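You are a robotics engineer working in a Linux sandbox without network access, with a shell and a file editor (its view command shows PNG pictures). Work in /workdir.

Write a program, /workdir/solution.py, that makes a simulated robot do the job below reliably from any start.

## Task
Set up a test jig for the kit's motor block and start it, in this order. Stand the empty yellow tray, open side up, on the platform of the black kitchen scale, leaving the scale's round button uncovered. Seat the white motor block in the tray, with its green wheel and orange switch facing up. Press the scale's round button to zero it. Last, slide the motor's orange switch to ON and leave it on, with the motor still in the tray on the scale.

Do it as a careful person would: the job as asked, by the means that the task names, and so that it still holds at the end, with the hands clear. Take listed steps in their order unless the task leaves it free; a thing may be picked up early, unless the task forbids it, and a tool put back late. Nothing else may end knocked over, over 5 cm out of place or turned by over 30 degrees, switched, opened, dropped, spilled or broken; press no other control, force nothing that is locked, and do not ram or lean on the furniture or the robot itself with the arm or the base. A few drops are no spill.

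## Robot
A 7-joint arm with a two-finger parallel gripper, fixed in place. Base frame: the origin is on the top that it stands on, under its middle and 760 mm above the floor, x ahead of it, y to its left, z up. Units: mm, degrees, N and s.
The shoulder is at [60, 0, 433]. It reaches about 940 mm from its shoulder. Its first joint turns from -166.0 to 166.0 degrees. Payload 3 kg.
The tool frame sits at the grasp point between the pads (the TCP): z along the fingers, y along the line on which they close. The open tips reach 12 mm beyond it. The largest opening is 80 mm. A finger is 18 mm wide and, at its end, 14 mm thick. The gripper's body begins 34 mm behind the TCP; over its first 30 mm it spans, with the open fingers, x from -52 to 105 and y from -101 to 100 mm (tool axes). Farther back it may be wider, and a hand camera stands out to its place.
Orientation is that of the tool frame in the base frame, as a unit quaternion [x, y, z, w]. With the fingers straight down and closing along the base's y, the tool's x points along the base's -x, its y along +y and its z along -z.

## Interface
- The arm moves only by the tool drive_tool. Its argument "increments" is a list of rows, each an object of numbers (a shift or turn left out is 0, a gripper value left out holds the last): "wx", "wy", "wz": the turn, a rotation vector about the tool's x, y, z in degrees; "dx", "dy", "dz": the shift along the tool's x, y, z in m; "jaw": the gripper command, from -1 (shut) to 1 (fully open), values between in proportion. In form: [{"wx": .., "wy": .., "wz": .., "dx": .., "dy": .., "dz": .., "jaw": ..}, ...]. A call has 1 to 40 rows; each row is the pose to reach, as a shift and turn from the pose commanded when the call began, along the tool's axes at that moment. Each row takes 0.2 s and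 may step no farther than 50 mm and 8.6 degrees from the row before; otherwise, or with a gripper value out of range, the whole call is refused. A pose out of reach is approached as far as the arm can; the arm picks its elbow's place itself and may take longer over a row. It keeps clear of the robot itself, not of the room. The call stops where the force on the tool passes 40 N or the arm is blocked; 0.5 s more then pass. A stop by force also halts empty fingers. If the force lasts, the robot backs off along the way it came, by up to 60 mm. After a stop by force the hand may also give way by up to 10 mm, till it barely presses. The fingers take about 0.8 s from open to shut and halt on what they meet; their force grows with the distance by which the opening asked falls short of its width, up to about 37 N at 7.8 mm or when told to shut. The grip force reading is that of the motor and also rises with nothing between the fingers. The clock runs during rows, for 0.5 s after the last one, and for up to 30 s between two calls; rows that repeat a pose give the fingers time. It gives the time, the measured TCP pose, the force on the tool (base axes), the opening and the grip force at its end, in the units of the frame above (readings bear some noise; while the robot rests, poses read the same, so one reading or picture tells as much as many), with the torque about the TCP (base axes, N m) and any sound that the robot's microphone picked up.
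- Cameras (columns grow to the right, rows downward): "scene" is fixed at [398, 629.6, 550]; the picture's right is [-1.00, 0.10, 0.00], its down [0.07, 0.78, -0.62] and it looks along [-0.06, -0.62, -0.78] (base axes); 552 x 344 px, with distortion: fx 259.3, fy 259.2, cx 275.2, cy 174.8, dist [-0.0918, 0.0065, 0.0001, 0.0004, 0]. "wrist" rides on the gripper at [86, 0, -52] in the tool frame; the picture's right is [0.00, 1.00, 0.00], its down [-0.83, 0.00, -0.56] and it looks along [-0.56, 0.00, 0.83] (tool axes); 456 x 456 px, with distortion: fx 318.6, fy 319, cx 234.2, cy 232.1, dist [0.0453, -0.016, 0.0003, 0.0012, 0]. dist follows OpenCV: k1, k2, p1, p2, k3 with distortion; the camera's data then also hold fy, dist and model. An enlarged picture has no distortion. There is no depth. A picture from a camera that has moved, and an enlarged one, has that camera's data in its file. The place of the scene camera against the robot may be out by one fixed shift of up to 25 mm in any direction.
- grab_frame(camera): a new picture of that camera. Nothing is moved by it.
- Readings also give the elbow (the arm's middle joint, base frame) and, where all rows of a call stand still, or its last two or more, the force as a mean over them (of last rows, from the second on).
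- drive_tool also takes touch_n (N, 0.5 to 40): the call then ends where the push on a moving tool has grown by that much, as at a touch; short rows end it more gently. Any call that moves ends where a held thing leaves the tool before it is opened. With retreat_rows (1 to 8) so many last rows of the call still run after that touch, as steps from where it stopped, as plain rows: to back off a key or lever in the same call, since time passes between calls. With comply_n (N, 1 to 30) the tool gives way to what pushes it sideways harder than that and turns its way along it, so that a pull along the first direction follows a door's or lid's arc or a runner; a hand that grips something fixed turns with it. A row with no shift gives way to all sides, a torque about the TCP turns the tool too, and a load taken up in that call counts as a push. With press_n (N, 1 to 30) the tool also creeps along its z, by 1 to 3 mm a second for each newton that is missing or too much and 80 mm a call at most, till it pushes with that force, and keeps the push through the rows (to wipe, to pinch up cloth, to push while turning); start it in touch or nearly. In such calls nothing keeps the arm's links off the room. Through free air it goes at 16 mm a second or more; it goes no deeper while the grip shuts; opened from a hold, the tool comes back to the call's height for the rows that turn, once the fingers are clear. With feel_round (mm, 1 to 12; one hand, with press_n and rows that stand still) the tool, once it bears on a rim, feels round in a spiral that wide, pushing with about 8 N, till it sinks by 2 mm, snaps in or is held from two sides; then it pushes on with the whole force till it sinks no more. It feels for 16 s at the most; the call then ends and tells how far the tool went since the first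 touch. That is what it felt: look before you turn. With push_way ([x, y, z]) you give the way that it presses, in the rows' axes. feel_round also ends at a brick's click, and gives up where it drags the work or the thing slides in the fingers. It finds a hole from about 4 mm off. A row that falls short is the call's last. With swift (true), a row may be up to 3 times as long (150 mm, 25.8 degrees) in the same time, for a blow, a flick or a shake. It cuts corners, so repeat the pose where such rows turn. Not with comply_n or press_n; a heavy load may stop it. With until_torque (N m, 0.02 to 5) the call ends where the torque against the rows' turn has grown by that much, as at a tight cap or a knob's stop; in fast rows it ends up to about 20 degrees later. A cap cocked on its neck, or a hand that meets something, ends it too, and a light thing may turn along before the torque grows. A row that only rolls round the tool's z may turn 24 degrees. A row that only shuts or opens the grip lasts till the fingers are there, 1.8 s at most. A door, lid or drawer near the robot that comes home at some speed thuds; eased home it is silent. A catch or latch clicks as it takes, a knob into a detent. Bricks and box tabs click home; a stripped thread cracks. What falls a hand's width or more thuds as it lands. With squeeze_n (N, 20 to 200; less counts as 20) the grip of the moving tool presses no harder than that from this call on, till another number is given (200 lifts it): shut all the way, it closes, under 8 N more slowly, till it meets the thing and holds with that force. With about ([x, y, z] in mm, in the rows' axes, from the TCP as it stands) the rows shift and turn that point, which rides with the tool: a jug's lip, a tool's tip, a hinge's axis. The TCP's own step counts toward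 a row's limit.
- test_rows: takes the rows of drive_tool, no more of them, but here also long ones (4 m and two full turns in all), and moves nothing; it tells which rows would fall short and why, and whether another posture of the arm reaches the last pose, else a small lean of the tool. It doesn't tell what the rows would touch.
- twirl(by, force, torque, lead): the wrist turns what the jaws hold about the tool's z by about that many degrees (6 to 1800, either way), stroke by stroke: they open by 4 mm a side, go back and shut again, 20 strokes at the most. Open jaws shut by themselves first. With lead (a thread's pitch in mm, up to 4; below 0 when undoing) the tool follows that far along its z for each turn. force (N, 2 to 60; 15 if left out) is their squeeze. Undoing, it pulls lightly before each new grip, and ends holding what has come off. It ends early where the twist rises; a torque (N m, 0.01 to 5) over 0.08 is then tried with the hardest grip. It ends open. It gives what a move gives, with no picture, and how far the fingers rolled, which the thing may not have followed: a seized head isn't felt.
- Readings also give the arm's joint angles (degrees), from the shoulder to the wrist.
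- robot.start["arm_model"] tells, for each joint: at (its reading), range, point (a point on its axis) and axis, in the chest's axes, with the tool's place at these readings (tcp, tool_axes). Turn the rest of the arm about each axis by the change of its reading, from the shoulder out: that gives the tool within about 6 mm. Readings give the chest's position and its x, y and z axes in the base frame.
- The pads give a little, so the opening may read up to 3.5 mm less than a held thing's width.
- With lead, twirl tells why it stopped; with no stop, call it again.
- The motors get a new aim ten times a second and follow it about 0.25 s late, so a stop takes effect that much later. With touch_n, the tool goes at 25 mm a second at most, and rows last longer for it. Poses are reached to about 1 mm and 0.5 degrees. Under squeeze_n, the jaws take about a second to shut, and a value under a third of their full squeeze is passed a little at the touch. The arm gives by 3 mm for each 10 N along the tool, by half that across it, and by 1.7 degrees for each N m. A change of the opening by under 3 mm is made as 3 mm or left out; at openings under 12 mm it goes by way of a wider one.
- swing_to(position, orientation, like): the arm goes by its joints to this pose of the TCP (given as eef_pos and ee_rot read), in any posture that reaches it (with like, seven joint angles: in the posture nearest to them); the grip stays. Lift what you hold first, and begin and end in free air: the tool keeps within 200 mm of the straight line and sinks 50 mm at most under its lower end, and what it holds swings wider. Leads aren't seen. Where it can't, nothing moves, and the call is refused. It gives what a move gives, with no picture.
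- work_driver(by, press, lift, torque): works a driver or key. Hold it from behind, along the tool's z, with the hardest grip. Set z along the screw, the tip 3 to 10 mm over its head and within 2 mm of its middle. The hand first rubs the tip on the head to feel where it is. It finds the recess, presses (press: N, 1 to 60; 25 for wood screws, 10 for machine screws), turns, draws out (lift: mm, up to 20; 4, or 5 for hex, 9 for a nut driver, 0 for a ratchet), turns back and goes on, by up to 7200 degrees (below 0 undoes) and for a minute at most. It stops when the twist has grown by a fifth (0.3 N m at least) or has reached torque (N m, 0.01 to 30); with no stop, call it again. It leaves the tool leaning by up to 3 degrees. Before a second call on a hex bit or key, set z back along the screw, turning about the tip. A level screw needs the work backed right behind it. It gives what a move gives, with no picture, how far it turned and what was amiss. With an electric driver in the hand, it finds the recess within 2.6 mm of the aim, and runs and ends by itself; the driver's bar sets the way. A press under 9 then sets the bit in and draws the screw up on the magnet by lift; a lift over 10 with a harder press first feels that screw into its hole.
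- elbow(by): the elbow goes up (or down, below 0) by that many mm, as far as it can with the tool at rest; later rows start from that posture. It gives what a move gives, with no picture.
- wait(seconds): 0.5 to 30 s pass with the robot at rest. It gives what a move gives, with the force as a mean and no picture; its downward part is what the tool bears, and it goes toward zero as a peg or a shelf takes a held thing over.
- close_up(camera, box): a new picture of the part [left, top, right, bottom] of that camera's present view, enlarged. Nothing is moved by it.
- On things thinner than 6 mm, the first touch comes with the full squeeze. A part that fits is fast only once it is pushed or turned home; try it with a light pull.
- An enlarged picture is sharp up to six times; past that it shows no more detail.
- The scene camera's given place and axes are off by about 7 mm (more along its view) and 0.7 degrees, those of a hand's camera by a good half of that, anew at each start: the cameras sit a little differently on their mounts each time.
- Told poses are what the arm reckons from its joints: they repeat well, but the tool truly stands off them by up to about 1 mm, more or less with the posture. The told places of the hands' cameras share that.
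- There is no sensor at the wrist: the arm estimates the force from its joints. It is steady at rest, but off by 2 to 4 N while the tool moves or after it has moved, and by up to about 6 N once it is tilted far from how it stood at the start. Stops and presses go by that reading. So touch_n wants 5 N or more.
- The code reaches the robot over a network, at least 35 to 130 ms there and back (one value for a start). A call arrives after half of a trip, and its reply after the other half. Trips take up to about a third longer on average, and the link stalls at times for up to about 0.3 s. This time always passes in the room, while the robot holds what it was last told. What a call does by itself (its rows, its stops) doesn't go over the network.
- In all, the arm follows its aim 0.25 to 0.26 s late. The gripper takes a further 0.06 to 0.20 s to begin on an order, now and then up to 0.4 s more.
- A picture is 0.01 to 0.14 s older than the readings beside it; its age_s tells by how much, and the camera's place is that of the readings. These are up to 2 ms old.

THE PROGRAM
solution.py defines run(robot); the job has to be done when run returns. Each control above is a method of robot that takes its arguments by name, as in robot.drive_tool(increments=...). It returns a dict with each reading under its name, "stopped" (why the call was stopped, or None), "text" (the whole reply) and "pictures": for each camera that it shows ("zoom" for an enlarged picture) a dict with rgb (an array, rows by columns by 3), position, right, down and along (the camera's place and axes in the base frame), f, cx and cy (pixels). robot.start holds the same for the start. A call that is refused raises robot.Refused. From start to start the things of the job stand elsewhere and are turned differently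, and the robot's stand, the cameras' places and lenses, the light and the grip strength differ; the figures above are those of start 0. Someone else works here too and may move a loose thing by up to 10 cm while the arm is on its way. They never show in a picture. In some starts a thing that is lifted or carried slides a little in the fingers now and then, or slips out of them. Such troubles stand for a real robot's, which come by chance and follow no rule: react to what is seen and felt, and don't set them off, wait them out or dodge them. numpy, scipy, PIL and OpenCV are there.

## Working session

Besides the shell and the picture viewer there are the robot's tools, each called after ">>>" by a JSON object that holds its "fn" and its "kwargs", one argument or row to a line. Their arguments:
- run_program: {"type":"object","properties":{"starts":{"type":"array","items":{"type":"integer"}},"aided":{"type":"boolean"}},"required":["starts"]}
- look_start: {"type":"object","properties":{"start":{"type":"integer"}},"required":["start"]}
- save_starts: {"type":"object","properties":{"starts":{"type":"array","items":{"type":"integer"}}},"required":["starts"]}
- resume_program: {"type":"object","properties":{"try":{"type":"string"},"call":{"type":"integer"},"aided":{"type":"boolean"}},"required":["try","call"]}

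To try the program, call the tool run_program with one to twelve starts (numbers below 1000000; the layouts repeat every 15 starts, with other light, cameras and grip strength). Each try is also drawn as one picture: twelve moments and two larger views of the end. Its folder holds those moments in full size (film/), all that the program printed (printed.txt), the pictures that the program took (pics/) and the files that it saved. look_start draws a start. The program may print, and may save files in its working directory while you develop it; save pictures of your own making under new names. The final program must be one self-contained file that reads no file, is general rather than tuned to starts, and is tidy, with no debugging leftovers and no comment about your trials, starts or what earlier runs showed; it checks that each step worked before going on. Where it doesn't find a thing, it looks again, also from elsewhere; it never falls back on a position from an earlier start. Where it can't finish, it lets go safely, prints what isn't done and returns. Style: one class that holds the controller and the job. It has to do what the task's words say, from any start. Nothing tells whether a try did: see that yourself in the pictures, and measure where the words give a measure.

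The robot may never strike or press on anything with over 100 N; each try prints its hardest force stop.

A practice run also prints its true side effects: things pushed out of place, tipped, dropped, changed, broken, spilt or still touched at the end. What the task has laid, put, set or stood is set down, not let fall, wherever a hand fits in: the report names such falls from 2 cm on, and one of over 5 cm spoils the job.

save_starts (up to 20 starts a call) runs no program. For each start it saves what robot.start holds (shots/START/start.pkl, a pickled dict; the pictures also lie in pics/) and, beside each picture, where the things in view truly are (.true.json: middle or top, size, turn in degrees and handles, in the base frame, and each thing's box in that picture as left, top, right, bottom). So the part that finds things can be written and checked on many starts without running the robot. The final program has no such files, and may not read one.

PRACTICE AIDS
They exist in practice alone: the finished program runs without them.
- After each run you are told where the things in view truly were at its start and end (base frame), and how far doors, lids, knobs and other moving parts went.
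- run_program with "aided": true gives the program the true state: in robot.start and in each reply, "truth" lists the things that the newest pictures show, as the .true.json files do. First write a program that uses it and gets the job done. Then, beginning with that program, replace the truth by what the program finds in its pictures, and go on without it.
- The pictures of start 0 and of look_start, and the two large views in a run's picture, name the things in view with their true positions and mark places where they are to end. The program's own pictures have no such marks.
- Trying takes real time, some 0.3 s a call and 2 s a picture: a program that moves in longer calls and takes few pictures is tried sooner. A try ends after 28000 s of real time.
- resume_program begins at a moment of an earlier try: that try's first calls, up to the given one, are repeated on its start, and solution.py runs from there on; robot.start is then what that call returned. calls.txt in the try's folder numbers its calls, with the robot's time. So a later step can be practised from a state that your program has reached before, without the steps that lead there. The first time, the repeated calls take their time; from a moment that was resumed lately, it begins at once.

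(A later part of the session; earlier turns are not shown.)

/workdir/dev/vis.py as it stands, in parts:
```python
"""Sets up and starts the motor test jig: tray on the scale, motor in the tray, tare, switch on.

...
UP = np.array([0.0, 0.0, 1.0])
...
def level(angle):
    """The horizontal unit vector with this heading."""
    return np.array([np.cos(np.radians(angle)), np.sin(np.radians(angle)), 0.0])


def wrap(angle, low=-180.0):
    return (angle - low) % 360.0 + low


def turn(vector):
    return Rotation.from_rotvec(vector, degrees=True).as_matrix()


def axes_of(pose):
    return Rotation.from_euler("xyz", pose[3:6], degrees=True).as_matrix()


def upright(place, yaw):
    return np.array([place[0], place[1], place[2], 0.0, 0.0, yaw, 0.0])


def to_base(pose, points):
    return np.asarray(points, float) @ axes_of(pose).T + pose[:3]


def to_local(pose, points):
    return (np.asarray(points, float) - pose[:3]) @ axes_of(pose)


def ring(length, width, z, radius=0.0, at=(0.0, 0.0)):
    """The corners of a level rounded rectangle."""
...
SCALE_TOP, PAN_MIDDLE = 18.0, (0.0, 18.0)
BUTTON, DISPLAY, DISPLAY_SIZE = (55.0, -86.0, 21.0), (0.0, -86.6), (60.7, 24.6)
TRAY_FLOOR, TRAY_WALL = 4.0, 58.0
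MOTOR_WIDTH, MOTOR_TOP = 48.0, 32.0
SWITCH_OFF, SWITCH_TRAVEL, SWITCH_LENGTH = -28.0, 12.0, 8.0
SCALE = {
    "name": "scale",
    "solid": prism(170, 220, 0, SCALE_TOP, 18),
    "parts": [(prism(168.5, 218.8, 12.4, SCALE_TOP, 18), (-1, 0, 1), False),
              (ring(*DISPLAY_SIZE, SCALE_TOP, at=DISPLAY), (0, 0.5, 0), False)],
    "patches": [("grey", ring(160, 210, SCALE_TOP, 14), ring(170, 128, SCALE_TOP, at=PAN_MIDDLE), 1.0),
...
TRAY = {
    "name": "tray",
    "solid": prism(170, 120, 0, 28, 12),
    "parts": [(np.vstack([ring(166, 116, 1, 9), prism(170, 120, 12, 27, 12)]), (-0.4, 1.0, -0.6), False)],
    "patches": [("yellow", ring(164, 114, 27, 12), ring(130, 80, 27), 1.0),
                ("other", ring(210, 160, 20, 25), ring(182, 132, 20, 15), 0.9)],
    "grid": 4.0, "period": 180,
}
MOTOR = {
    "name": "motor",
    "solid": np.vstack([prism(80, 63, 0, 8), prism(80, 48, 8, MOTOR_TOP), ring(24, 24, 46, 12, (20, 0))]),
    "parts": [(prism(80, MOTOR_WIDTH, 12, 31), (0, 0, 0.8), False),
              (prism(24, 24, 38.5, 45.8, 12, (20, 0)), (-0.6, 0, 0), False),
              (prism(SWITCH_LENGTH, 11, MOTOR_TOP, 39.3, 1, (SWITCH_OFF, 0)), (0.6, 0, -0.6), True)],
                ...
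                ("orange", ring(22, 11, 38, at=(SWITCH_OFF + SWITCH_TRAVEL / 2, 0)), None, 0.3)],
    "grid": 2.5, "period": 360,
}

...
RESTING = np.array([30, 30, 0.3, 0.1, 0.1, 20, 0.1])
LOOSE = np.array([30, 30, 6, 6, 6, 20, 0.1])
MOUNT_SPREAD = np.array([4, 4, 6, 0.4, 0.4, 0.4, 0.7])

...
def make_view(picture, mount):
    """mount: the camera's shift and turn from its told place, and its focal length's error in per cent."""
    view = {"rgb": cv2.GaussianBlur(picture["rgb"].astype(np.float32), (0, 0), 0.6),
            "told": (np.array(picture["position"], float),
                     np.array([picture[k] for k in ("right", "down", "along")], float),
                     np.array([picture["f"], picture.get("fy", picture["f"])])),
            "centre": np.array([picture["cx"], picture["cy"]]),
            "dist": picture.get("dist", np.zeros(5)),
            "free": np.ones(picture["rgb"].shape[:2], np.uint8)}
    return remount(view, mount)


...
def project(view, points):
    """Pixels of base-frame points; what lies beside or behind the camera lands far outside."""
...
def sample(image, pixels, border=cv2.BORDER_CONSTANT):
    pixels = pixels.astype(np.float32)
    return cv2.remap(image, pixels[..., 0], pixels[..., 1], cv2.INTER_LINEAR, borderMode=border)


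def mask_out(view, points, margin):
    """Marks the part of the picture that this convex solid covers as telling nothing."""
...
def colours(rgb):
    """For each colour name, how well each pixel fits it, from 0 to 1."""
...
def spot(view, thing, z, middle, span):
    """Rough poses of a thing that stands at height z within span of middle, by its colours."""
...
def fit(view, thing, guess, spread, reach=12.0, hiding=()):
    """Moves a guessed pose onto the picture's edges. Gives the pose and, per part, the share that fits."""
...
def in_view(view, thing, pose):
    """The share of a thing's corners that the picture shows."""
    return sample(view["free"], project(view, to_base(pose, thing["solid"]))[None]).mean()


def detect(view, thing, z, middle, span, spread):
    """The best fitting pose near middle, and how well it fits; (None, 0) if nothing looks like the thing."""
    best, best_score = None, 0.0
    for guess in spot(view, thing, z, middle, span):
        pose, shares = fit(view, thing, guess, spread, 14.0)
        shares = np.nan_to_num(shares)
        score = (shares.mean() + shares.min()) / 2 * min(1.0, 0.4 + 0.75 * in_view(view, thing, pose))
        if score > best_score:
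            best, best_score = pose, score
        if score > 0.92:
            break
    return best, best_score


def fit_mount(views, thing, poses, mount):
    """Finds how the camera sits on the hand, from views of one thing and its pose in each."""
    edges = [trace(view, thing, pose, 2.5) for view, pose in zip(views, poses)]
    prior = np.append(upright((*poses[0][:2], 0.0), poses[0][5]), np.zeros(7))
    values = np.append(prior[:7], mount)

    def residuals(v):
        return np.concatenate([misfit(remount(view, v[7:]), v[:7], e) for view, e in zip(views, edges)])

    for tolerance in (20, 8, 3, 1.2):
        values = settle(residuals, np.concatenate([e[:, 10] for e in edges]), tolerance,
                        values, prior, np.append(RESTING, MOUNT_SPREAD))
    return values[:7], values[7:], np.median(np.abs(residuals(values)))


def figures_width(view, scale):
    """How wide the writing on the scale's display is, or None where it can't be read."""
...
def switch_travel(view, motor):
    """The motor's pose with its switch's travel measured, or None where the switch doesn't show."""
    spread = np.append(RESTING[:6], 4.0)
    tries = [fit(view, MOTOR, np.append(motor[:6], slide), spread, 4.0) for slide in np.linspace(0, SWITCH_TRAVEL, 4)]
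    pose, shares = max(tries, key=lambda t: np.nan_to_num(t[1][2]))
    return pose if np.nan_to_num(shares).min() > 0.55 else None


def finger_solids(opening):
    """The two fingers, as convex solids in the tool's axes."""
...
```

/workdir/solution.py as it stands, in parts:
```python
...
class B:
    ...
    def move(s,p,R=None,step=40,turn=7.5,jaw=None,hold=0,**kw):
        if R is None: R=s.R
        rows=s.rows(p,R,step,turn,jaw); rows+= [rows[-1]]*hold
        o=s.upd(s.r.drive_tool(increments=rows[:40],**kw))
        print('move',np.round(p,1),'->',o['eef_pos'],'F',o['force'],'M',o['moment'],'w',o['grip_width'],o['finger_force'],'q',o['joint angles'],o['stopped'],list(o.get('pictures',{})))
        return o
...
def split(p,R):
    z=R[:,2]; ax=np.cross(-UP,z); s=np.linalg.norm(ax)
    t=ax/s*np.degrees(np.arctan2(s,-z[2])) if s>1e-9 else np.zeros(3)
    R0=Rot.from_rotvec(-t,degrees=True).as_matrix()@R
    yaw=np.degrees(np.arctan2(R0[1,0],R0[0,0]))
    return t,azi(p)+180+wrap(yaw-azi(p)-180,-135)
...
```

```bash
cd /workdir; cat > dev/job.py <<'E'


def bareness(view, points):
    """The share of these points at which the picture shows bare table."""
    pixels = project(view, points)[None]
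    wood = colours(sample(view["rgb"], pixels))["wood"]
    return np.where(sample(view["free"], pixels) > 0, wood, 0.7).mean()


# ---------------------------------------------------------------- the hand
# A grip is (place, axes, opening, cost), with the tool's place and axes in the thing's own axes.

WRIST_BACK, WRIST_ASIDE = 207.0, 88.0
NEAREST, FARTHEST = 255.0, 712.0
TIP, TIP_HALF = 12.0, 9.0
HOVER = 115.0
STAND = (upright((-17.5, 50, 60), 0), (355, 350, 42))


def pointing_down(heading, lean=0.0):
    """Tool axes with x along heading and the fingers down, then leant that far toward heading."""
    x = level(heading)
    return turn(-lean * level(heading + 90)) @ np.column_stack([x, np.cross(-UP, x), -UP])


def lattice(xs, ys, zs):
    return np.array(list(itertools.product(xs, ys, zs)), float)


def finger_points(opening):
    rows = [(z, opening / 2 + y) for z, thick in ((TIP, 14), (0, 14), (-10, 15), (-22, 22), (-34, 30)) for y in (0, thick)]
    return np.array([(x, side * y, z) for x in (-TIP_HALF, 0, TIP_HALF) for side in (1, -1) for z, y in rows])


BODY_POINTS = np.vstack([lattice(np.linspace(-40, 52, 7), np.linspace(-101, 101, 13), (-34, -60, -90)),
                         lattice((65, 85, 105), (-30, 0, 30), (-34, -60, -90))])


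def clearance(points, boxes):
    """The least distance from the points to the boxes, each (pose of its foot, size); below 0 inside."""
    least = 100.0
    for pose, size in boxes:
        half = np.array(size) / 2
        out = np.abs(to_local(pose, points) - half[2] * UP) - half
        least = min(least, (np.linalg.norm(np.maximum(out, 0), axis=1) + np.minimum(out.max(1), 0)).min())
    return least


def boxes_of(thing, pose):
    def box(place, size):
        return np.append(to_base(pose, place), pose[3:]), size

    if thing is TRAY:
        return ([box((0, side * TRAY_WALL, 0), (170, 5, 28)) for side in (1, -1)]
                + [box((side * 83, 0, 0), (5, 120, 28)) for side in (1, -1)])
    if thing is MOTOR:
        return [box((0, 0, 0), (80, 63, 9)), box((0, 0, 0), (80, MOTOR_WIDTH, MOTOR_TOP)),
                box((20, 0, 0), (24, 24, 46)), box((SWITCH_OFF, 0, 0), (8, 11, 40))]
    return [box((0, 0, 0), (170, 220, SCALE_TOP))]


def tool_at(pose, grip):
    return to_base(pose, grip[0]), axes_of(pose) @ grip[1]


def tray_grips():
    """Pinches on the tray's walls, best in the middle of a long one."""
    grips = []
    for side, flip, (opening, tight) in itertools.product((1, -1), (0, 180), ((34, 0.0), (20, 0.4))):
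        for along in (0, -25, 25):
            grips.append((np.array([along, side * TRAY_WALL, 23.0]), pointing_down(flip), opening, tight + abs(along) / 25))
        grips.append((np.array([side * 83.0, 0, 23.0]), pointing_down(90 + flip), opening, tight + 3))
    return grips


def motor_grips():
    """Grips from above across the motor's body."""
    return [(np.array([along, 0, 25.0]), pointing_down(flip), opening, (76 - opening) / 20 + abs(along) / 12)
            for flip in (0, 180) for opening in (76, 68, 60) for along in (0, -12, 12)]


def stretched_grips():
    """Leaning and skewed grips across the motor's body, for where the arm can't reach it from above."""
    grips = []
    for flip, side, skew, roll, lean, back in itertools.product(
            (0, 180), (1, -1), range(0, 41, 5), (0, 4, 8, 12, 16), range(0, 43, 3), (0, 10, 20, 27)):
        if skew <= 10 or back <= 20:
            heading = flip + side * skew
            axes = turn(side * roll * level(heading)) @ pointing_down(heading, lean)
            cost = (lean / 30) ** 2 + (skew / 15) ** 2 + (roll / 7) ** 2 + (back / 20) ** 2
            grips.append((25.0 * UP - back * level(flip), axes, 80, cost))
    return grips


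class Trouble(Exception):
    """The job can't go on."""


class MotorJig:
    """Drives the arm, keeps track of the three things and does the job."""

    def __init__(self, robot):
        self.robot = robot
        self.state = robot.start
        self.shoulder = np.array(robot.start["chest position"]) + robot.start["arm_model"]["point"][1]
        camera = robot.start["pictures"]["wrist"]
        self.camera_place = (camera["position"] - self.place) @ self.axes
        self.camera_aim = (camera["along"] - 0.08 * camera["down"]) @ self.axes
        self.mount = np.zeros(7)
        self.calibrated = False
        self.poses = {}
        self.wide_views = {}
        self.dropped = set()
        self.obstacles = []
        self.vacated = None
        self.holding = False
        self.zeroed = False
        self.to_do = ["tray on the scale", "motor in the tray", "scale zeroed", "motor switched on"]

    # ------------------------------------------------------------ moving

    @property
    def place(self):
        return np.array(self.state["eef_pos"], float)

    @property
    def axes(self):
        return Rotation.from_quat(self.state["ee_rot"]).as_matrix()

    def bearing(self, place):
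        return np.degrees(np.arctan2(place[1] - self.shoulder[1], place[0] - self.shoulder[0]))

    def radius(self, place):
        return np.hypot(*(place[:2] - self.shoulder[:2]))

    def to_polar(self, place, axes):
        """Radius, bearing, height, wrist roll (0 with the camera on the robot's side) and lean of the tool."""
        axis = np.cross(-UP, axes[:, 2])
        lean = axis / (np.linalg.norm(axis) + 1e-12) * np.degrees(np.arccos(np.clip(-axes[2, 2], -1, 1)))
        x = turn(-lean) @ axes[:, 0]
        bearing = self.bearing(place)
        roll = wrap(np.degrees(np.arctan2(x[1], x[0])) - bearing - 180, -135)
        return np.array([self.radius(place), bearing, place[2], roll, lean[0], lean[1]])

    def from_polar(self, polar):
        radius, bearing, z, roll = polar[:4]
        place = self.shoulder * [1, 1, 0] + radius * level(bearing) + z * UP
        return place, turn([polar[4], polar[5], 0]) @ pointing_down(bearing + 180 + roll)

    def span(self, place, axes):
        """How far the wrist is from the shoulder with the tool at this pose."""
        offset = place - self.shoulder
        along = offset @ axes[:, 2]
        return np.hypot(np.linalg.norm(offset - along * axes[:, 2]) - WRIST_ASIDE, along - WRIST_BACK)

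    def move(self, place, axes=None, step=40.0, opening=None, touch=None):
        """Moves the tool round the shoulder to a pose; gives why it was stopped, or None."""
        axes = self.axes if axes is None else axes
        start, end = self.to_polar(self.place, self.axes), self.to_polar(place, axes)
        change = end - start
        length = np.linalg.norm([change[0], np.radians(change[1]) * max(start[0], end[0]), change[2]])
        angle = np.hypot(change[1] + change[3], np.linalg.norm(change[4:]))
        count = int(np.ceil(max(length / step, angle / 6.5, 1)))
        path = [self.from_polar(start + change * k / count) for k in range(1, count + 1)]
        for first in range(0, count, 40):
            rows = []
            for there, turned in path[first:first + 40]:
                shift = (there - self.place) @ self.axes / 1000
                twist = Rotation.from_matrix(self.axes.T @ turned).as_rotvec(degrees=True)
                rows.append(dict(zip(("dx", "dy", "dz", "wx", "wy", "wz"), map(float, (*shift, *twist)))))
                if opening is not None:
                    rows[-1]["jaw"] = float(opening / 40 - 1)
            self.state = self.robot.drive_tool(increments=rows, **({"touch_n": touch} if touch else {}))
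            if self.state["stopped"]:
                return self.state["stopped"]
        twist = np.degrees(Rotation.from_matrix(self.axes.T @ axes).magnitude())
        return "fell short" if np.linalg.norm(self.place - place) > 5 or twist > 4 else None

    def jaws(self, opening):
        if abs(self.state["grip_width"] - opening) > 1.5 or opening == 0:
            self.state = self.robot.drive_tool(increments=[{"jaw": float(opening / 40 - 1)}] * 2)

    def travel(self, place, axes, opening=None):
        """Takes the empty hand to a pose, over the top of what stands on the table."""
        if self.place[2] < HOVER - 10:
            self.back_off()
        lifted = place + max(HOVER - place[2], 0) * UP
        stopped = self.move(lifted, axes, opening=opening)
        if self.place[2] > HOVER + 30 and (stopped or abs(self.state["joint angles"][2]) > 50):
            self.straighten(lifted, axes)
            stopped = self.move(lifted, axes, opening=opening)
        if not stopped and lifted[2] > place[2]:
            stopped = self.move(place, axes, step=25)
        return stopped

    def back_off(self):
        """Draws the hand out along its fingers, up to the height at which it travels."""
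        way = -self.axes[:, 2]
        self.move(self.place + way * max(HOVER - self.place[2], 0) / max(way[2], 0.5), step=20)

    def straighten(self, place, axes):
        """Brings the arm to this pose with its elbow up."""
        _, bearing, _, roll = self.to_polar(place, axes)[:4]
        try:
            self.state = self.robot.swing_to(position=place.tolist(),
                                             orientation=Rotation.from_matrix(axes).as_quat().tolist(),
                                             like=[float(bearing), 15.0, 0.0, 125.0, 0.0, 45.0, float(-roll)])
        except self.robot.Refused:
            pass

    def strain(self, place, axes, opening, without=None):
        """The cost of a tool pose: infinite out of reach, high near the wrist's stops or near other things."""
        if self.span(place, axes) > FARTHEST:
            return np.inf
        off_middle = abs(self.to_polar(place, axes)[3] - 45)
        boxes = [STAND] + self.obstacles
        own = []
        for thing in (SCALE, TRAY, MOTOR):
            if thing["name"] in self.poses:
                (own if thing is without else boxes).extend(boxes_of(thing, self.poses[thing["name"]]))
        body = BODY_POINTS @ axes.T + place
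        room = min(clearance(np.vstack([finger_points(opening) @ axes.T + place, body]), boxes),
                   clearance(body, own) + 6, body[:, 2].min())
        return off_middle / 300 + max(off_middle - 135, 0) / 3 + max(10 - room, 0) / 10 + max(3 - room, 0) * 2

    # ------------------------------------------------------------ seeing

    def view_of(self, picture):
        view = make_view(picture, self.mount)
        for solid in finger_solids(self.state["grip_width"]):
            mask_out(view, solid @ self.axes.T + self.place, 6)
        return view

    def snap(self):
        return self.view_of(self.robot.grab_frame(camera="wrist")["pictures"]["wrist"])

    def look_at(self, target, roll=0.0, distance=280.0, lean=8.0):
        """Takes a picture of a point from the reachable pose that is nearest to the one asked for."""
        options = []
        for leant, far in itertools.product(range(-30, 41, 2), distance * np.array([0.85, 1.0, 1.15, 1.3])):
            axes = pointing_down(self.bearing(target) + 180 + roll, leant)
            place = target - axes @ (far * self.camera_aim + self.camera_place)
            span = self.span(place, axes)
            unfit = max(span - FARTHEST + 15, NEAREST + 45 - span, HOVER + 25 - place[2], place[2] - 310, 0)
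            options.append((10 * unfit + abs(leant - lean) + abs(far - distance) / 4, place, axes))
        _, place, axes = min(options, key=lambda option: option[0])
        self.travel(place, axes, opening=80)
        return self.snap()

    def floor_under(self, thing, place):
        """The height at which a thing would rest at this place."""
        if thing is MOTOR and "tray" in self.poses and np.all(np.abs(to_local(self.poses["tray"], place)[:2]) < (85, 60)):
            return self.poses["tray"][2] + TRAY_FLOOR
        if thing is not SCALE and "scale" in self.poses and np.all(np.abs(to_local(self.poses["scale"], place)[:2]) < (85, 110)):
            return SCALE_TOP
        return 0.0

    def recognise(self, view, thing, middle, span, rough=False):
        """The best fitting pose of a thing near middle, and its score from 0 to 1."""
        if thing is SCALE and "tray" in self.poses and self.poses["tray"][2] > SCALE_TOP / 2:
            view = dict(view)
            mask_out(view, to_base(self.poses["tray"], TRAY["solid"]), 4)
        best, best_score = None, 0.0
        guesses = spot(view, thing, self.floor_under(thing, middle), middle, span)
        spreads = [RESTING] if self.calibrated and not rough else [UNSURE]
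        if self.calibrated and not rough and thing is not SCALE:
            spreads.append(TILTED)
        for spread in spreads:
            for guess in guesses:
                guess[2] = self.floor_under(thing, guess[:3])
                pose, shares = fit(view, thing, guess, spread, 14.0)
                score = rating(view, thing, pose, shares) - 0.12 * (spread is TILTED)
                if score > best_score:
                    best, best_score = pose, score
                if best_score > 0.88:
                    return best, best_score
        return best, best_score

    def notice(self, view, middle, span):
        """Notes where any of the things that are still missing show in a view."""
        for thing in (TRAY, SCALE, MOTOR):
            if thing["name"] not in self.poses:
                pose, score = self.recognise(view, thing, middle, span, rough=True)
                if score > 0.56:
                    self.poses[thing["name"]] = upright((*pose[:2], self.floor_under(thing, pose[:3])), pose[5])

    def measure(self, thing):
        """Measures a thing from close by, starting where it was last seen; False if it isn't there."""
        name = thing["name"]
        for roll, distance in ((0, 280), (0, 340), (80, 300), (-60, 300)):
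            last = self.poses[name][:3]
            view = self.look_at(last + 20 * UP, roll, distance * (0.85 if thing is MOTOR else 1.1))
            pose, score = self.recognise(view, thing, last, 170)
            if score > 0.5:
                self.poses[name] = pose
            if score > 0.7 and in_view(view, thing, pose) > 0.8:
                self.wide_views[name] = view
                return True
        del self.poses[name]
        return False

    def locate(self, thing):
        """Measures a thing; where it is missing, searches the table outward from the other things."""
        name = thing["name"]
        near = np.mean([pose[:3] for pose in self.poses.values()] or [self.place * [1, 1, 0]], axis=0)
        if name in self.poses and self.measure(thing):
            return self.poses[name]
        spots = [self.shoulder * [1, 1, 0] + radius * level(self.bearing(near) + aside)
                 for radius, sides in ((430, (0, -40, 40, -75, 75)), (760, (0, -25, 25, -50, 50))) for aside in sides]
        spots = sorted((s for s in spots if abs(self.bearing(s)) < 115), key=lambda s: np.linalg.norm(s - near))
        for roll, target in itertools.product((0, 70), spots):
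            self.notice(self.look_at(target, roll, 360), target, 330)
            if name in self.poses and self.measure(thing):
                return self.poses[name]
        raise Trouble(f"the {name} is not to be found")

    def follow(self, thing, view, limit=5.0):
        """Updates a thing's pose from a view; False if it no longer is where it was."""
        old = self.poses[thing["name"]]
        pose, shares = fit(view, thing, old, CLOSE, 6.0)
        if not shares[0] > 0.55 or np.linalg.norm(pose[:3] - old[:3]) > limit or abs(pose[5] - old[5]) > limit:
            return False
        self.poses[thing["name"]] = pose
        return True

    def calibrate(self):
        """Looks at the scale from three sides to learn how the camera sits on the hand."""
        for shift in (0, -25, 15):
            scale = self.locate(SCALE)
            views, poses = [self.wide_views["scale"]], [scale]
            for roll, distance in ((90 + shift, 270), (165 + shift, 240)):
                view = self.look_at(scale[:3] * [1, 1, 0] + SCALE_TOP * UP, roll, distance, lean=18)
                pose, shares = fit(view, SCALE, scale, UNSURE, 18.0)
                if shares[0] > 0.55:
                    views.append(view)
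                    poses.append(pose)
            if len(views) == 3:
                pose, mount, error = fit_mount(views, SCALE, poses, self.mount)
                if error < 0.6 and np.all(np.abs(mount) < 4 * MOUNT_SPREAD):
                    self.poses["scale"], self.mount, self.calibrated = pose, mount, True
                    return
        raise Trouble("the views of the scale don't agree")

    # ------------------------------------------------------------ picking and placing

    def choose(self, thing, grips, goals):
        """The cheapest grip with one of the goals, each (pose, cost); None if the arm can reach none."""
        pose, best, least = self.poses[thing["name"]], None, 25.0
        for grip in sorted(grips, key=lambda g: g[3]):
            if grip[3] >= least:
                break
            place, axes = tool_at(pose, grip)
            cost = grip[3] + self.strain(place, axes, grip[2], thing)
            if cost < least and pose[2] < TRAY_FLOOR:
                tips = lattice((-10, 0, 10), grip[2] / 2 + np.array([2, 8, 15]), [TIP])
                feet = (np.vstack([tips, tips * [1, -1, 1]]) @ axes.T + place) * [1, 1, 0]
                outside = feet[np.abs(to_local(pose, feet)[:, :2] / thing["solid"][:, :2].max(0)).max(1) > 1]
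                if len(outside):
                    cost += 2 * (1 - bareness(self.wide_views[thing["name"]], outside + 5 * UP))
            for goal, extra in goals if cost < least else ():
                total = cost + extra + self.strain(*tool_at(goal, grip), thing["release"], thing)
                if total < least:
                    best, least = (grip, goal), total
        return best

    def grasp(self, thing, grip):
        """Comes down on a thing in stages, checking at each that it is still there, and grips it."""
        name = thing["name"]
        for back in (110.0, 45.0, 0.0):
            place, axes = tool_at(self.poses[name], grip)
            place = place - back * axes[:, 2]
            if back > 100:
                stopped = self.travel(place, axes, opening=grip[2])
            elif back:
                stopped = self.move(place, axes, step=20)
            else:
                stopped = self.move(place, axes, step=6, touch=7) and np.linalg.norm(self.place - place) > 4
            there = self.follow(thing, self.snap())
            if stopped and there and not back:
                self.obstacles += [(upright(tip - 6 * UP, 0), (16, 16, 8)) for tip in
                                   np.array([[0, side * (grip[2] / 2 + 7), TIP] for side in (1, -1)]) @ axes.T + self.place]
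            if stopped or not there:
                print(f"The {name} has moved." if not there else f"The way to the {name} is blocked.")
                return False
        self.jaws(0)
        if not thing["width"][0] < self.state["grip_width"] < thing["width"][1]:
            print(f"The grip on the {name} failed.")
            self.jaws(grip[2])
            return False
        self.holding = True
        return True

    def carry_height(self, thing, goal):
        """The height of a thing's foot at which it clears all that lies on the way to its goal."""
        start = self.poses[thing["name"]]
        way = start[:3] + np.linspace(0, 1, 12)[:, None] * (goal[:3] - start[:3])
        top = max(start[2] + np.abs(start[3:5]).max() / 2, 8.0)
        for other in (SCALE, TRAY, MOTOR):
            pose = self.poses.get(other["name"])
            if other is not thing and pose is not None:
                gap = clearance(way, [(pose - 100 * np.append(UP, np.zeros(4)), (*2 * other["solid"][:, :2].max(0), 300))])
                if gap < np.linalg.norm(thing["solid"][:, :2], axis=1).max() + 25:
                    top = max(top, to_base(pose, other["solid"])[:, 2].max())
        return top + 13

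    def held_pose(self, grip):
        axes = self.axes @ grip[1].T
        return np.array([*(self.place - axes @ grip[0]), *Rotation.from_matrix(axes).as_euler("xyz", degrees=True), 0.0])

    def lost(self, thing, grip):
        """Whether a carried thing has left the fingers."""
        if self.state["grip_width"] > thing["width"][0] and "left the tool" not in (self.state["stopped"] or ""):
            return False
        print(f"The {thing['name']} slipped out of the fingers.")
        pose = self.held_pose(grip)
        self.poses[thing["name"]] = upright((*pose[:2], self.floor_under(thing, pose[:3])), pose[5])
        self.dropped.add(thing["name"])
        self.holding = False
        self.jaws(thing["release"])
        return True

    def transfer(self, thing, grip, goal, support=None):
        """Takes a thing to a goal pose and sets it down there; False if that didn't go as planned."""
        name = thing["name"]
        if not self.grasp(thing, grip):
            return False
        origin = self.poses[name].copy()
        height = self.carry_height(thing, goal)
        for destination in (goal, origin):
            place, axes = tool_at(destination, grip)
            over = place + (height - destination[2]) * UP
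            lift = max(height - self.held_pose(grip)[2], 0)
            stopped = self.move(self.place + lift * UP, step=10) or self.move(over, axes, step=25)
            if self.lost(thing, grip):
                return False
            if stopped:
                continue
            if support is not None and destination is goal:
                view = self.snap()
                mask_out(view, to_base(self.held_pose(grip), thing["solid"] * [1.08, 1.08, 1]), 8)
                if not self.follow(support, view, limit=8.0):
                    print(f"The {support['name']} has moved.")
                    continue
            self.move(place - 5 * UP, axes, step=3, touch=6)
            if self.place[2] > place[2] + 4 and not self.lost(thing, grip):
                self.move(place - 5 * UP, axes, step=3, touch=6)
            if not self.holding or self.lost(thing, grip):
                return False
            if self.place[2] < place[2] + 16:
                self.jaws(max(thing["release"], grip[2] * (support is None)))
                self.holding = False
                self.poses[name] = destination.copy()
                self.dropped.discard(name)
                self.obstacles = []
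                self.back_off()
                return destination is goal
        raise Trouble(f"the {name} can't be set down")

    # ------------------------------------------------------------ the steps

    def tray_is_placed(self):
        tray, scale = self.poses["tray"], self.poses["scale"]
        off = to_local(scale, tray[:3]) - (*PAN_MIDDLE, SCALE_TOP)
        return (np.all(np.abs(off) < (12, 12, 4)) and abs(wrap(2 * (tray[5] - scale[5]))) < 16
                and np.abs(tray[3:5]).max() < 4 and "tray" not in self.dropped)

    def motor_is_seated(self):
        foot = to_local(self.poses["tray"], to_base(self.poses["motor"], ring(80, 63, 0)))
        return np.all(np.abs(foot - TRAY_FLOOR * UP) < (77, 52, 4)) and "motor" not in self.dropped

    def check_scale(self, view):
        """Brings the scale's pose up to date, from this view if it can."""
        view = dict(view)
        mask_out(view, to_base(self.poses["tray"], TRAY["solid"]), 4)
        if not self.follow(SCALE, view):
            self.locate(SCALE)

    def place_tray(self):
        for _ in range(8):
            tray = self.locate(TRAY)
            if self.vacated is not None:
                self.check_scale(self.wide_views["tray"])
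            if self.tray_is_placed():
                return
            scale = self.poses["scale"]
            middle = to_base(scale, (*PAN_MIDDLE, SCALE_TOP))
            plan = self.choose(TRAY, tray_grips(), [(upright(middle, scale[5] + end), 0.0) for end in (0, 180)])
            if plan is None:
                raise Trouble("the tray can't be reached")
            self.transfer(TRAY, *plan, support=SCALE)
            if self.vacated is None or tray[2] < TRAY_FLOOR:
                self.vacated = tray
        raise Trouble("the tray doesn't stay on the scale")

    def resting_places(self):
        """Poses on the bare table, nearer the robot, at which the motor can be set down for a new grip."""
        motor = self.poses["motor"]
        inward = -level(self.bearing(motor[:3]))
        start = motor[:3] + max(self.radius(motor[:3]) - 720, 30) * inward
        goals = []
        for ahead, aside in itertools.product((0, 30, 60), (0, -30, 30, -60, 60)):
            goal = upright(start * [1, 1, 0] + ahead * inward + aside * np.cross(UP, inward), motor[5])
            ground = to_base(goal, lattice(np.linspace(-55, 55, 8), np.linspace(-55, 55, 8), [0]))
            ground = ground[np.linalg.norm(ground - motor[:3], axis=1) > 55]
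            cost = 20 * (1 - bareness(self.wide_views["motor"], ground)) + ahead / 100 + abs(aside) / 100
            if clearance(ground + 5 * UP, boxes_of(SCALE, self.poses["scale"])) > 10:
                goals.append((goal, cost))
        least = min((cost for _, cost in goals), default=0.0)
        return [(goal, cost - least) for goal, cost in sorted(goals, key=lambda g: g[1])[:5]]

    def seat_motor(self):
        for _ in range(10):
            self.locate(MOTOR)
            if self.motor_is_seated():
                return
            tray = self.poses["tray"]
            middle = to_base(tray, TRAY_FLOOR * UP)
            plan = self.choose(MOTOR, motor_grips(), [(upright(middle, tray[5] + end), 0.0) for end in (0, 180)])
            if plan is not None:
                if not self.transfer(MOTOR, *plan, support=TRAY) and self.tray_in_doubt:
                    self.place_tray()
                continue
            plan = self.choose(MOTOR, stretched_grips(), self.resting_places())
            if plan is None:
                raise Trouble("the motor can't be reached")
            self.transfer(MOTOR, *plan)
        raise Trouble("the motor doesn't stay in the tray")

    def display_shows_zero(self):
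        """True or False; None if the display can't be read from any side."""
        for roll, lean in ((0, 8), (60, 0), (-50, 0), (120, 25)):
            view = self.look_at(to_base(self.poses["scale"], (0, -55, SCALE_TOP)), roll, 260, lean)
            self.check_scale(view)
            width = figures_width(view, self.poses["scale"])
            if width is not None:
                return width < 35
        return None

    def zero_scale(self):
        self.display_shows_zero()
        for force in (8, 10, 14, 18):
            place = to_base(self.poses["scale"], BUTTON) + TIP * UP
            axes = min((pointing_down(heading) for heading in range(0, 360, 10)), key=lambda a: self.strain(place, a, 0))
            if self.travel(place + (HOVER - place[2]) * UP, axes, opening=0) or self.move(place + 14 * UP, axes, step=20):
                continue
            self.move(place - 6 * UP, axes, step=1.5, touch=force)
            clicked = "click" in str(self.state.get("heard"))
            self.move(place + 20 * UP, axes, step=10)
            zero = self.display_shows_zero()
            if zero or (zero is None and clicked):
                return
        raise Trouble("the scale doesn't go to zero")

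    def read_switch(self):
        """Measures the motor in the tray and gives how far its switch has travelled."""
        for roll in (0, 70, -50, 140):
            view = self.look_at(to_base(self.poses["motor"], MOTOR_TOP * UP), roll, 200, 15)
            pose = switch_travel(view, self.poses["motor"]) or None
            if pose is not None:
                self.poses["motor"] = pose
                return pose[6]
        raise Trouble("the switch can't be seen")

    def switch_on(self):
        for beyond in (1.5, 3.0, 4.5, 6.0, None):
            slide = self.read_switch()
            if slide > SWITCH_TRAVEL - 1.2:
                return
            if beyond is None:
                raise Trouble("the switch doesn't stay at ON")
            motor = self.poses["motor"]
            behind = SWITCH_OFF - SWITCH_LENGTH / 2 - TIP_HALF
            start, end = to_base(motor, [(behind + x, 0, MOTOR_TOP + TIP + 2.5) for x in (slide - 6, SWITCH_TRAVEL + beyond)])
            axes = min((pointing_down(motor[5] + flip) for flip in (0, 180)), key=lambda a: self.strain(start, a, 0))
            if self.travel(start + (HOVER - start[2]) * UP, axes, opening=0) or self.move(start + 14 * UP, axes, step=15):
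                continue
            self.move(start, axes, step=3, touch=6)
            if self.place[2] < start[2] + 2:
                self.move(end, axes, step=2, touch=15)
                self.move(self.place - 3 * level(motor[5]) + 3 * UP, step=3)

    # ------------------------------------------------------------ the job

    def let_go(self):
        """Sets down whatever is held and takes the hand clear."""
        if self.holding:
            self.move(self.place * [1, 1, 0] + 20 * UP, step=4, touch=6)
            self.jaws(min(self.state["grip_width"] + 16, 80))
        self.back_off()

    def run(self):
        try:
            pictures = self.robot.start["pictures"]
            ahead = self.shoulder * [1, 1, 0] + 550 * level(self.bearing(self.place))
            self.notice(self.view_of(pictures["wrist"]), ahead, 400)
            self.notice(make_view(pictures["scene"], np.zeros(7)), ahead, 650)
            self.calibrate()
            self.locate(MOTOR)
            for step in (self.place_tray, self.seat_motor, self.zero_scale, self.switch_on):
                step()
                print("Done:", self.to_do.pop(0))
        except (Trouble, self.robot.Refused) as trouble:
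            print(f"Stopped: {trouble}. Not done: {', '.join(self.to_do)}.")
            self.let_go()


def run(robot):
    MotorJig(robot).run()
E
python3 - <<'E'
s=open('/workdir/dev/vis.py').read()
a=s.index('def detect('); b=s.index('def fit_mount')
s=s[:a]+'''def rating(view, thing, pose, shares):
    """How sure it is, from 0 to 1, that a fitted pose is the thing's."""
    shares = np.nan_to_num(shares)
    return (shares.mean() + shares.min()) / 2 * min(1.0, 0.4 + 0.75 * in_view(view, thing, pose))


'''+s[b:]
s=s.replace('''LOOSE = np.array([30, 30, 6, 6, 6, 20, 0.1])
''','''CLOSE = np.array([4, 4, 0.3, 0.1, 0.1, 3, 0.1])
UNSURE = np.array([30, 30, 10, 1, 1, 20, 0.1])
TILTED = np.array([30, 30, 8, 15, 15, 20, 0.1])
''')
s=s.replace('''    "grid": 4.0, "period": 180,
''','''    "grid": 4.0, "period": 180, "width": (0.8, 9.0), "release": 24.0,
''').replace('''    "grid": 2.5, "period": 360,
''','''    "grid": 2.5, "period": 360, "width": (42.0, 56.0), "release": 60.0,
''')
open('/workdir/dev/vis.py','w').write(s)
s=open('/workdir/dev/job.py').read()
s=s.replace('''self.poses["motor"]) or None''','''self.poses["motor"])''')
s=s.replace('''                if not self.transfer(MOTOR, *plan, support=TRAY) and self.tray_in_doubt:
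                    self.place_tray()
''','''                self.transfer(MOTOR, *plan, support=TRAY)
                if "tray" in self.doubted:
                    self.place_tray()
''')
s=s.replace('''                    print(f"The {support['name']} has moved.")
''','''                    print(f"The {support['name']} has moved.")
                    self.doubted.add(support["name"])
''')
s=s.replace('''        self.dropped = set()
''','''        self.dropped = set()
        self.doubted = set()
''')
s=s.replace('''                self.wide_views[name] = view
''','''                self.wide_views[name] = view
                self.doubted.discard(name)
''')
s=s.replace('''            tray = self.locate(TRAY)
            if self.vacated is not None:
                self.check_scale(self.wide_views["tray"])
''','''            if "scale" in self.doubted:
                self.locate(SCALE)
            if self.locate(TRAY)[2] > TRAY_FLOOR:
                self.check_scale(self.wide_views["tray"])
''').replace('''            if self.vacated is None or tray[2] < TRAY_FLOOR:
                self.vacated = tray
''','').replace('''        self.vacated = None
''','').replace('''        self.zeroed = False
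''','')
open('/workdir/dev/job.py','w').write(s)
E
cat > dev/tail.py <<'E'


# dev logging
import time as _t, functools as _f
_log=open('log.txt','w',buffering=1); _d=[0]
np.set_printoptions(precision=1,suppress=True,linewidth=250)
def _s(x):
    if isinstance(x,dict): return x.get('name','view')
    if isinstance(x,np.ndarray): return str(x) if x.ndim==1 else 'R'
    if isinstance(x,(tuple,list)): return '('+','.join(map(_s,x))+')' if len(x)<6 else '[%d]'%len(x)
    if isinstance(x,float): return '%.2f'%x
    return str(x)
def _wrap(n):
    f=getattr(MotorJig,n)
    def g(self,*a,**k):
        _d[0]+=1
        if n=='snap': _n[0]+=0
        try: r=f(self,*a,**k)
        finally: _d[0]-=1
        x=''
        if n in('move','jaws','straighten'): x='| t%.0f p%s w%.1f F%s q%s %s'%(self.state['t'],self.place,self.state['grip_width'],np.array(self.state['force']),np.round(self.state['joint angles']).astype(int),self.state.get('heard',''))
        if n=='follow': x=_s(self.poses[a[0]['name']])
        if n=='calibrate': x=_s(self.mount)
        print(' '*_d[0]+n,*map(_s,a),*[f'{q}={_s(v)}' for q,v in k.items()],'->',_s(r),x,file=_log)
        return r
    setattr(MotorJig,n,g)
_n=[0]
for _x in 'move jaws straighten snap recognise measure locate follow calibrate choose grasp carry_height transfer display_shows_zero read_switch resting_places'.split(): _wrap(_x)
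E
cat > dev/build.sh <<'E'
cd /workdir; cat dev/vis.py dev/job.py > solution.py; [ "$1" = final ] || cat dev/tail.py >> solution.py; python3 -m pyflakes solution.py 2>/dev/null; cd /tmp; python3 -c "import sys; sys.path.insert(0,'/workdir'); import solution"
E
bash dev/build.sh
```

```text
(no output)
```

>>> {"fn": "run_program", "kwargs": {
  "starts": [31,30]
}}

```text
start 31: the program ran to its end; ended at 94 s after 73 calls; force stops 0; side effects: none; picture: runs/007_start31/film.png
truly, at the start (base frame, mm): spares tray middle [560.0, 445.0, 14.0], turned -163.0 degrees; kitchen scale pan top [380.0, 327.0, 18.0], turned -135.0 degrees; kit motor middle [447.0, 544.0, 16.0], turned -116.0 degrees; spares tray top [560.0, 445.0, 4.0], turned -163.0 degrees; kitchen scale tare button middle [268.0, 361.0, 19.0], slid to -0.0 (shut 0.0, open 2.0); motor switch middle [459.0, 570.0, 36.0], slid to 0.0 (shut 0.0, open 12.0); kitchen scale middle [368.0, 339.0, 9.0], turned -135.0 degrees; motor rotor middle [438.0, 526.0, 42.0], turned to -0.0 degrees (shut 0.0, open 360.0)
truly, at the end (base frame, mm): spares tray middle [382.0, 328.0, 32.0], turned -136.0 degrees; kitchen scale pan top [380.0, 327.0, 18.0], turned -135.0 degrees; kit motor middle [382.0, 326.0, 38.0], turned -136.0 degrees; spares tray top [382.0, 328.0, 22.0], turned -136.0 degrees; kitchen scale tare button middle [268.0, 361.0, 19.0], slid to -0.0 (shut 0.0, open 2.0); motor switch middle [393.0, 337.0, 58.0], slid to 12.0 (shut 0.0, open 12.0); motor rotor middle [367.0, 312.0, 64.0], turned to 1341.8 degrees (shut 0.0, open 360.0); kitchen scale middle [368.0, 339.0, 9.0], turned -135.0 degrees; wing section front left panel middle [454.0, 161.0, 4.0], turned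 -160.0 degrees; wing section front right panel middle [371.0, 131.0, 4.0], turned -160.0 degrees; wing section middle panel middle [462.0, 138.0, 4.0], turned -160.0 degrees; wing section back left panel middle [473.0, 108.0, 4.0], turned -160.0 degrees; fifteen-hole beam middle [697.0, 298.0, 4.0], turned -175.0 degrees; fifteen-hole beam middle [700.0, 290.0, 4.0], turned -175.0 degrees; wide panel middle [710.0, 359.0, 4.0], turned -90.0 degrees; eleven-hole beam middle [655.0, 129.0, 4.0], turned 161.0 degrees
truly, parts that move: kitchen scale tare button slides from 0 (shut) to 2 (open) mm: -0 at the start, -0 to 1.6 on the way, -0 at the end; motor switch slides from 0 (shut) to 12 (open) mm: 0 at the start, 0 to 12 on the way, 12 at the end; motor rotor turns from 0 (shut) to 360 (open) degrees: -0 at the start, -0 to 1341.8 on the way, 1341.8 at the end
The tray slipped out of the fingers.
Done: tray on the scale
Done: motor in the tray
Done: scale zeroed
Done: motor switched on

start 30: the program ran to its end; ended at 154 s after 97 calls; force stops 0; side effects: none; picture: runs/007_start30/film.png
truly, at the start (base frame, mm): spares tray middle [463.0, 410.0, 14.0], turned 56.0 degrees; kitchen scale pan top [310.0, 256.0, 18.0], turned -135.0 degrees; kit motor middle [638.0, 587.0, 16.0], turned -58.0 degrees; spares tray top [463.0, 410.0, 4.0], turned 56.0 degrees; kitchen scale tare button middle [197.0, 291.0, 19.0], slid to -0.0 (shut 0.0, open 2.0); motor switch middle [623.0, 611.0, 36.0], slid to 0.0 (shut 0.0, open 12.0)
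truly, at the end (base frame, mm): spares tray middle [310.0, 257.0, 32.0], turned 46.0 degrees; kitchen scale pan top [310.0, 256.0, 18.0], turned -135.0 degrees; kit motor middle [642.0, 590.0, 16.0], turned -54.0 degrees; spares tray top [310.0, 257.0, 22.0], turned 46.0 degrees; motor switch middle [625.0, 613.0, 36.0], slid to 0.0 (shut 0.0, open 12.0); motor rotor middle [654.0, 574.0, 42.0], turned to 0.0 degrees (shut 0.0, open 360.0); narrow panel middle [700.0, 431.0, 4.0], turned -123.0 degrees; wide panel middle [639.0, 289.0, 4.0], turned -90.0 degrees; pencil middle [905.0, 566.0, 4.0], turned -55.0 degrees; fifteen-hole beam middle [627.0, 228.0, 4.0], turned -175.0 degrees; fifteen-hole beam middle [629.0, 219.0, 4.0], turned -175.0 degrees; nine-hole beam middle [946.0, 394.0, 8.0], turned -37.0 degrees; beam tray middle [933.0, 368.0, 14.0], turned -51.0 degrees; wide panel middle [694.0, 173.0, 4.0], turned -100.0 degrees; seven-hole beam middle [719.0, 173.0, 4.0], turned -100.0 degrees; nine-hole beam middle [726.0, 167.0, 4.0], turned -100.0 degrees
truly, parts that move: kitchen scale tare button slides from 0 (shut) to 2 (open) mm: -0 at the start, -0 to -0 on the way, -0 at the end; motor switch slides from 0 (shut) to 12 (open) mm: 0 at the start, 0 to 0 on the way, 0 at the end; motor rotor turns from 0 (shut) to 360 (open) degrees: 0 at the start, 0 to 0 on the way, 0 at the end
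The scale has moved.
The scale has moved.
Done: tray on the scale
The way to the motor is blocked.
The way to the motor is blocked.
The way to the motor is blocked.
Stopped: the motor can't be reached. Not done: motor in the tray, scale zeroed, motor switched on.
```

```bash
cd /workdir; cut -c1-210 runs/007_start30/log.txt | sed -E 's/ F\[[^]]*\]//' | sed -n '10,112p'
```

```text
 locate scale -> [304.2 263.8   2.1  -0.    0.2 225.2   0. ] 
 move [271.9 295.1 203.3] R opening=80 -> None | t11 p[271.8 295.  203.1] w80.0 q[ 56   3   6 155 -46  40 -35] 
 snap -> view 
 move [331.1 281.9 176.6] R opening=80 -> None | t14 p[331.3 282.3 177.1] w80.0 q[  35    8   10  157   -4   14 -163] 
 snap -> view 
calibrate -> None [ 5.7 -1.9  1.2  0.   0.6 -0.3  0.1]
 move [317.1 274.  273.5] R opening=80 -> None | t20 p[317.3 274.  273.1] w80.0 q[ 34 -10  14 154   3  43  -2] 
 snap -> view 
 recognise view motor [353.4 314.4   0. ] 330 rough=True -> (None,0.00) 
 move [542.3 515.2 273.5] R opening=80 -> None | t23 p[541.2 516.8 273.5] w80.0 q[40 43 10 77 -7 69  3] 
 snap -> view 
 recognise view motor [578.6 555.7   0. ] 330 rough=True -> ([636.1 591.3   2.1   0.1   0.1 302.9  -0. ],0.98) 
  move [611.  564.2 175.6] R opening=80 -> None | t26 p[610.5 563.2 175.9] w80.0 q[41 64  8 57 -8 58  3] 
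  snap -> view 
  recognise view motor [636.1 591.3   0. ] 170 -> ([637.4 587.3   0.1  -0.    0.  302.5  -0. ],1.00) 
 measure motor -> True 
locate motor -> [637.4 587.3   0.1  -0.    0.  302.5  -0. ] 
  move [450.3 401.9 245. ] R opening=80 -> None | t28 p[450.8 401.8 243.7] w80.0 q[ 35  21  11 119  -6  48   4] 
  snap -> view 
  recognise view tray [474.  427.9   0. ] 170 -> ([461.9 409.2   0.3  -0.   -0.   56.5   0. ],1.00) 
 measure tray -> True 
locate tray -> [461.9 409.2   0.3  -0.   -0.   56.5   0. ] 
choose tray [32] (([309.4 256.8  17.7   0.    0.  225.8   0. ],0.00),([309.4 256.8  17.7   0.    0.  405.8   0. ],0.00)) -> (([  0. -58.  23.],R,34,0.00),[309.4 256.8  17.7   0.    0.  405.8   0. ]) 
  move [510.3 377.2 133.3] R opening=34 -> None | t30 p[509.  376.9 132.6] w34.2 q[ 30  36   9 117 -11  28  -9] 
  snap -> view 
  follow tray view -> True [462.4 408.9   0.7   0.   -0.1  56.4   0. ]
  move [510.7 376.8  68.7] R step=20 -> None | t31 p[510.1 377.1  68.5] w34.2 q[ 32  45   7 114 -13  22  -8] 
  snap -> view 
  follow tray view -> True [462.1 409.    1.    0.   -0.1  56.5   0. ]
  move [510.4 376.9  24. ] R step=6 touch=7 -> None | t33 p[511.1 377.1  24.7] w34.2 q[ 33  51   6 110 -13  20  -7] 
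  snap -> view 
  follow tray view -> True [461.6 408.8   1.    0.   -0.1  56.6   0. ]
  jaws 0 -> None | t35 p[511.1 377.1  24.8] w2.6 q[ 33  51   6 110 -13  20  -7] 
 grasp tray ([  0. -58.  23.],R,34,0.00) -> True 
 carry_height tray [309.4 256.8  17.7   0.    0.  405.8   0. ] -> 59.05 
 move [511.1 377.1  81.9] step=10 -> None | t37 p[510.9 377.   81.3] w2.6 q[ 32  43   7 114 -12  23  -8] 
 move [351.  216.3  82.1] R step=25 -> None | t39 p[351.6 215.1  82.7] w2.6 q[ 34  27  -1 157 -14  -4   0] 
 snap -> view 
 follow scale view limit=8.00 -> False [296.6 269.3  -0.3  -0.    0.1 225.8   0. ]
 move [351.6 215.1  82.7] step=10 -> None | t40 p[351.8 215.2  82.6] w2.6 q[ 34  27  -1 157 -14  -4   0] 
 move [510.  376.8  82. ] R step=25 -> None | t43 p[509.7 377.1  80.6] w2.6 q[ 33  43   6 114 -11  23  -9] 
 move [510.  376.8  19. ] R step=3 touch=6 -> stopped in row 21: the force on the tool changed by as much as was asked; the commanded pose now lies on the row's line, as far along as the tool got | t48 p[511.3 
 jaws 24.00 -> None | t49 p[510.7 376.3  25.2] w23.5 q[ 34  51   5 110 -12  19  -8] 
 move [510.5 376.2 115. ] step=20 -> None | t50 p[510.4 375.8 113.9] w23.5 q[ 32  38   8 117 -11  26  -9] 
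transfer tray ([  0. -58.  23.],R,34,0.00) [309.4 256.8  17.7   0.    0.  405.8   0. ] support=scale -> False 
  move [289.8 260.  247.1] R opening=80 -> None | t52 p[290.2 259.5 247.8] w79.5 q[ 34  -7  15 156   2  45  -2] 
  snap -> view 
  recognise view scale [296.6 269.3  -0.3] 170 -> ([295.7 268.8  -0.1  -0.    0.  225.8   0. ],0.99) 
 measure scale -> True 
locate scale -> [295.7 268.8  -0.1  -0.    0.  225.8   0. ] 
  move [437.8 383.  246. ] R opening=80 -> None | t54 p[437.5 384.1 245.2] w79.5 q[ 33  18  13 123  -5  48   4] 
  snap -> view 
  recognise view tray [461.6 408.8   1. ] 170 -> ([461.2 409.    0.2  -0.   -0.   57.2   0. ],1.00) 
 measure tray -> True 
locate tray -> [461.2 409.    0.2  -0.   -0.   57.2   0. ] 
choose tray [32] (([308.6 256.2  17.9   0.    0.  225.8   0. ],0.00),([308.6 256.2  17.9   0.    0.  405.8   0. ],0.00)) -> (([  0. -58.  23.],R,34,0.00),[308.6 256.2  17.9   0.    0.  405.8   0. ]) 
  move [510.  377.6 133.2] R opening=34 -> None | t56 p[510.4 378.1 133.7] w34.2 q[ 29  36  10 117 -12  27  -9] 
  snap -> view 
  follow tray view -> True [461.4 407.    0.3  -0.   -0.   57.1   0. ]
  move [510.1 375.5  68.3] R step=20 -> None | t57 p[510.  375.4  68. ] w34.2 q[ 31  45   8 114 -14  22  -8] 
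  snap -> view 
  follow tray view -> True [460.5 407.3   0.2   0.   -0.   57.3   0. ]
  move [509.3 375.9  23.2] R step=6 touch=7 -> None | t60 p[509.6 376.2  23.4] w34.2 q[ 32  51   6 110 -15  19  -7] 
  snap -> view 
  follow tray view -> True [461.  407.4   0.4   0.   -0.   57.1   0. ]
  jaws 0 -> None | t61 p[509.6 376.1  23.4] w2.6 q[ 32  51   6 110 -15  19  -7] 
 grasp tray ([  0. -58.  23.],R,34,0.00) -> True 
 carry_height tray [308.6 256.2  17.9   0.    0.  405.8   0. ] -> 59.05 
 move [509.6 376.1  82. ] step=10 -> None | t63 p[509.2 375.7  82.4] w2.6 q[ 31  43   8 115 -14  23  -8] 
 move [350.2 215.7  82.1] R step=25 -> None | t66 p[350.  215.9  82.8] w2.6 q[ 36  27  -2 156 -15  -3   3] 
 snap -> view 
 follow scale view limit=8.00 -> False [295.7 268.8  -0.1  -0.    0.  225.8   0. ]
 move [350.  215.9  82.8] step=10 -> None | t66 p[350.4 216.2  82.8] w2.6 q[ 36  27  -2 156 -15  -3   3] 
 move [509.7 375.9  82. ] R step=25 -> None | t69 p[509.7 375.7  81.9] w2.6 q[ 30  43   9 115 -14  23  -8] 
 move [509.7 375.9  18.3] R step=3 touch=6 -> stopped in row 22: the force on the tool changed by as much as was asked; the commanded pose now lies on the row's line, as far along as the tool got | t74 p[510.7 
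 jaws 24.00 -> None | t75 p[510.7 376.3  23.6] w23.5 q[ 32  51   6 110 -15  19  -7] 
 move [510.5 376.2 115. ] step=20 -> None | t77 p[509.8 375.5 114.5] w23.5 q[ 29  38  10 117 -14  26  -8] 
transfer tray ([  0. -58.  23.],R,34,0.00) [308.6 256.2  17.9   0.    0.  405.8   0. ] support=scale -> False 
  move [289.  259.5 247.3] R opening=80 -> None | t79 p[289.3 259.8 247.3] w79.5 q[ 31  -7  18 156   3  45  -2] 
  snap -> view 
  recognise view scale [295.7 268.8  -0.1] 170 -> ([295.6 268.7  -0.2  -0.   -0.  225.8   0. ],0.99) 
 measure scale -> True 
locate scale -> [295.6 268.7  -0.2  -0.   -0.  225.8   0. ] 
  move [437.1 381.7 245.3] R opening=80 -> None | t81 p[438.2 381.  244.7] w79.5 q[ 30  18  15 123  -6  48   4] 
  snap -> view 
  recognise view tray [461.  407.4   0.4] 170 -> ([460.6 409.    0.1  -0.   -0.   57.9   0. ],1.00) 
 measure tray -> True 
locate tray -> [460.6 409.    0.1  -0.   -0.   57.9   0. ] 
choose tray [32] (([308.5 256.1  17.8   0.    0.  225.8   0. ],0.00),([308.5 256.1  17.8   0.    0.  405.8   0. ],0.00)) -> (([  0. -58.  23.],R,34,0.00),[308.5 256.1  17.8   0.    0.  405.8   0. ]) 
  move [509.7 378.2 133.1] R opening=34 -> None | t83 p[509.9 379.5 133. ] w34.2 q[ 27  36  12 117 -15  28  -8] 
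  snap -> view 
  follow tray view -> True [461.6 407.1   0.2  -0.   -0.   57.9   0. ]
  move [510.7 376.2  68.2] R step=20 -> None | t84 p[510.7 375.8  68.5] w34.2 q[ 29  45   9 114 -17  23  -6] 
  snap -> view 
  follow tray view -> True [461.4 407.5   0.8   0.   -0.1  58.    0. ]
  move [510.5 376.7  23.8] R step=6 touch=7 -> None | t86 p[510.4 376.5  23.8] w34.2 q[ 30  52   8 110 -18  19  -6] 
  snap -> view 
  follow tray view -> True [461.  407.5   0.8   0.   -0.1  57.9   0. ]
  jaws 0 -> None | t88 p[510.4 376.4  24. ] w2.6 q[ 30  52   8 110 -18  19  -6] 
 grasp tray ([  0. -58.  23.],R,34,0.00) -> True 
 carry_height tray [308.5 256.1  17.8   0.    0.  405.8   0. ] -> 59.05 
 move [510.4 376.4  82. ] step=10 -> None | t90 p[510.3 376.   82.2] w2.6 q[ 29  43  10 115 -17  23  -7] 
 move [350.1 215.6  82.1] R step=25 -> None | t92 p[349.3 216.2  82. ] w2.6 q[ 34  27  -2 156 -18  -3   5] 
```

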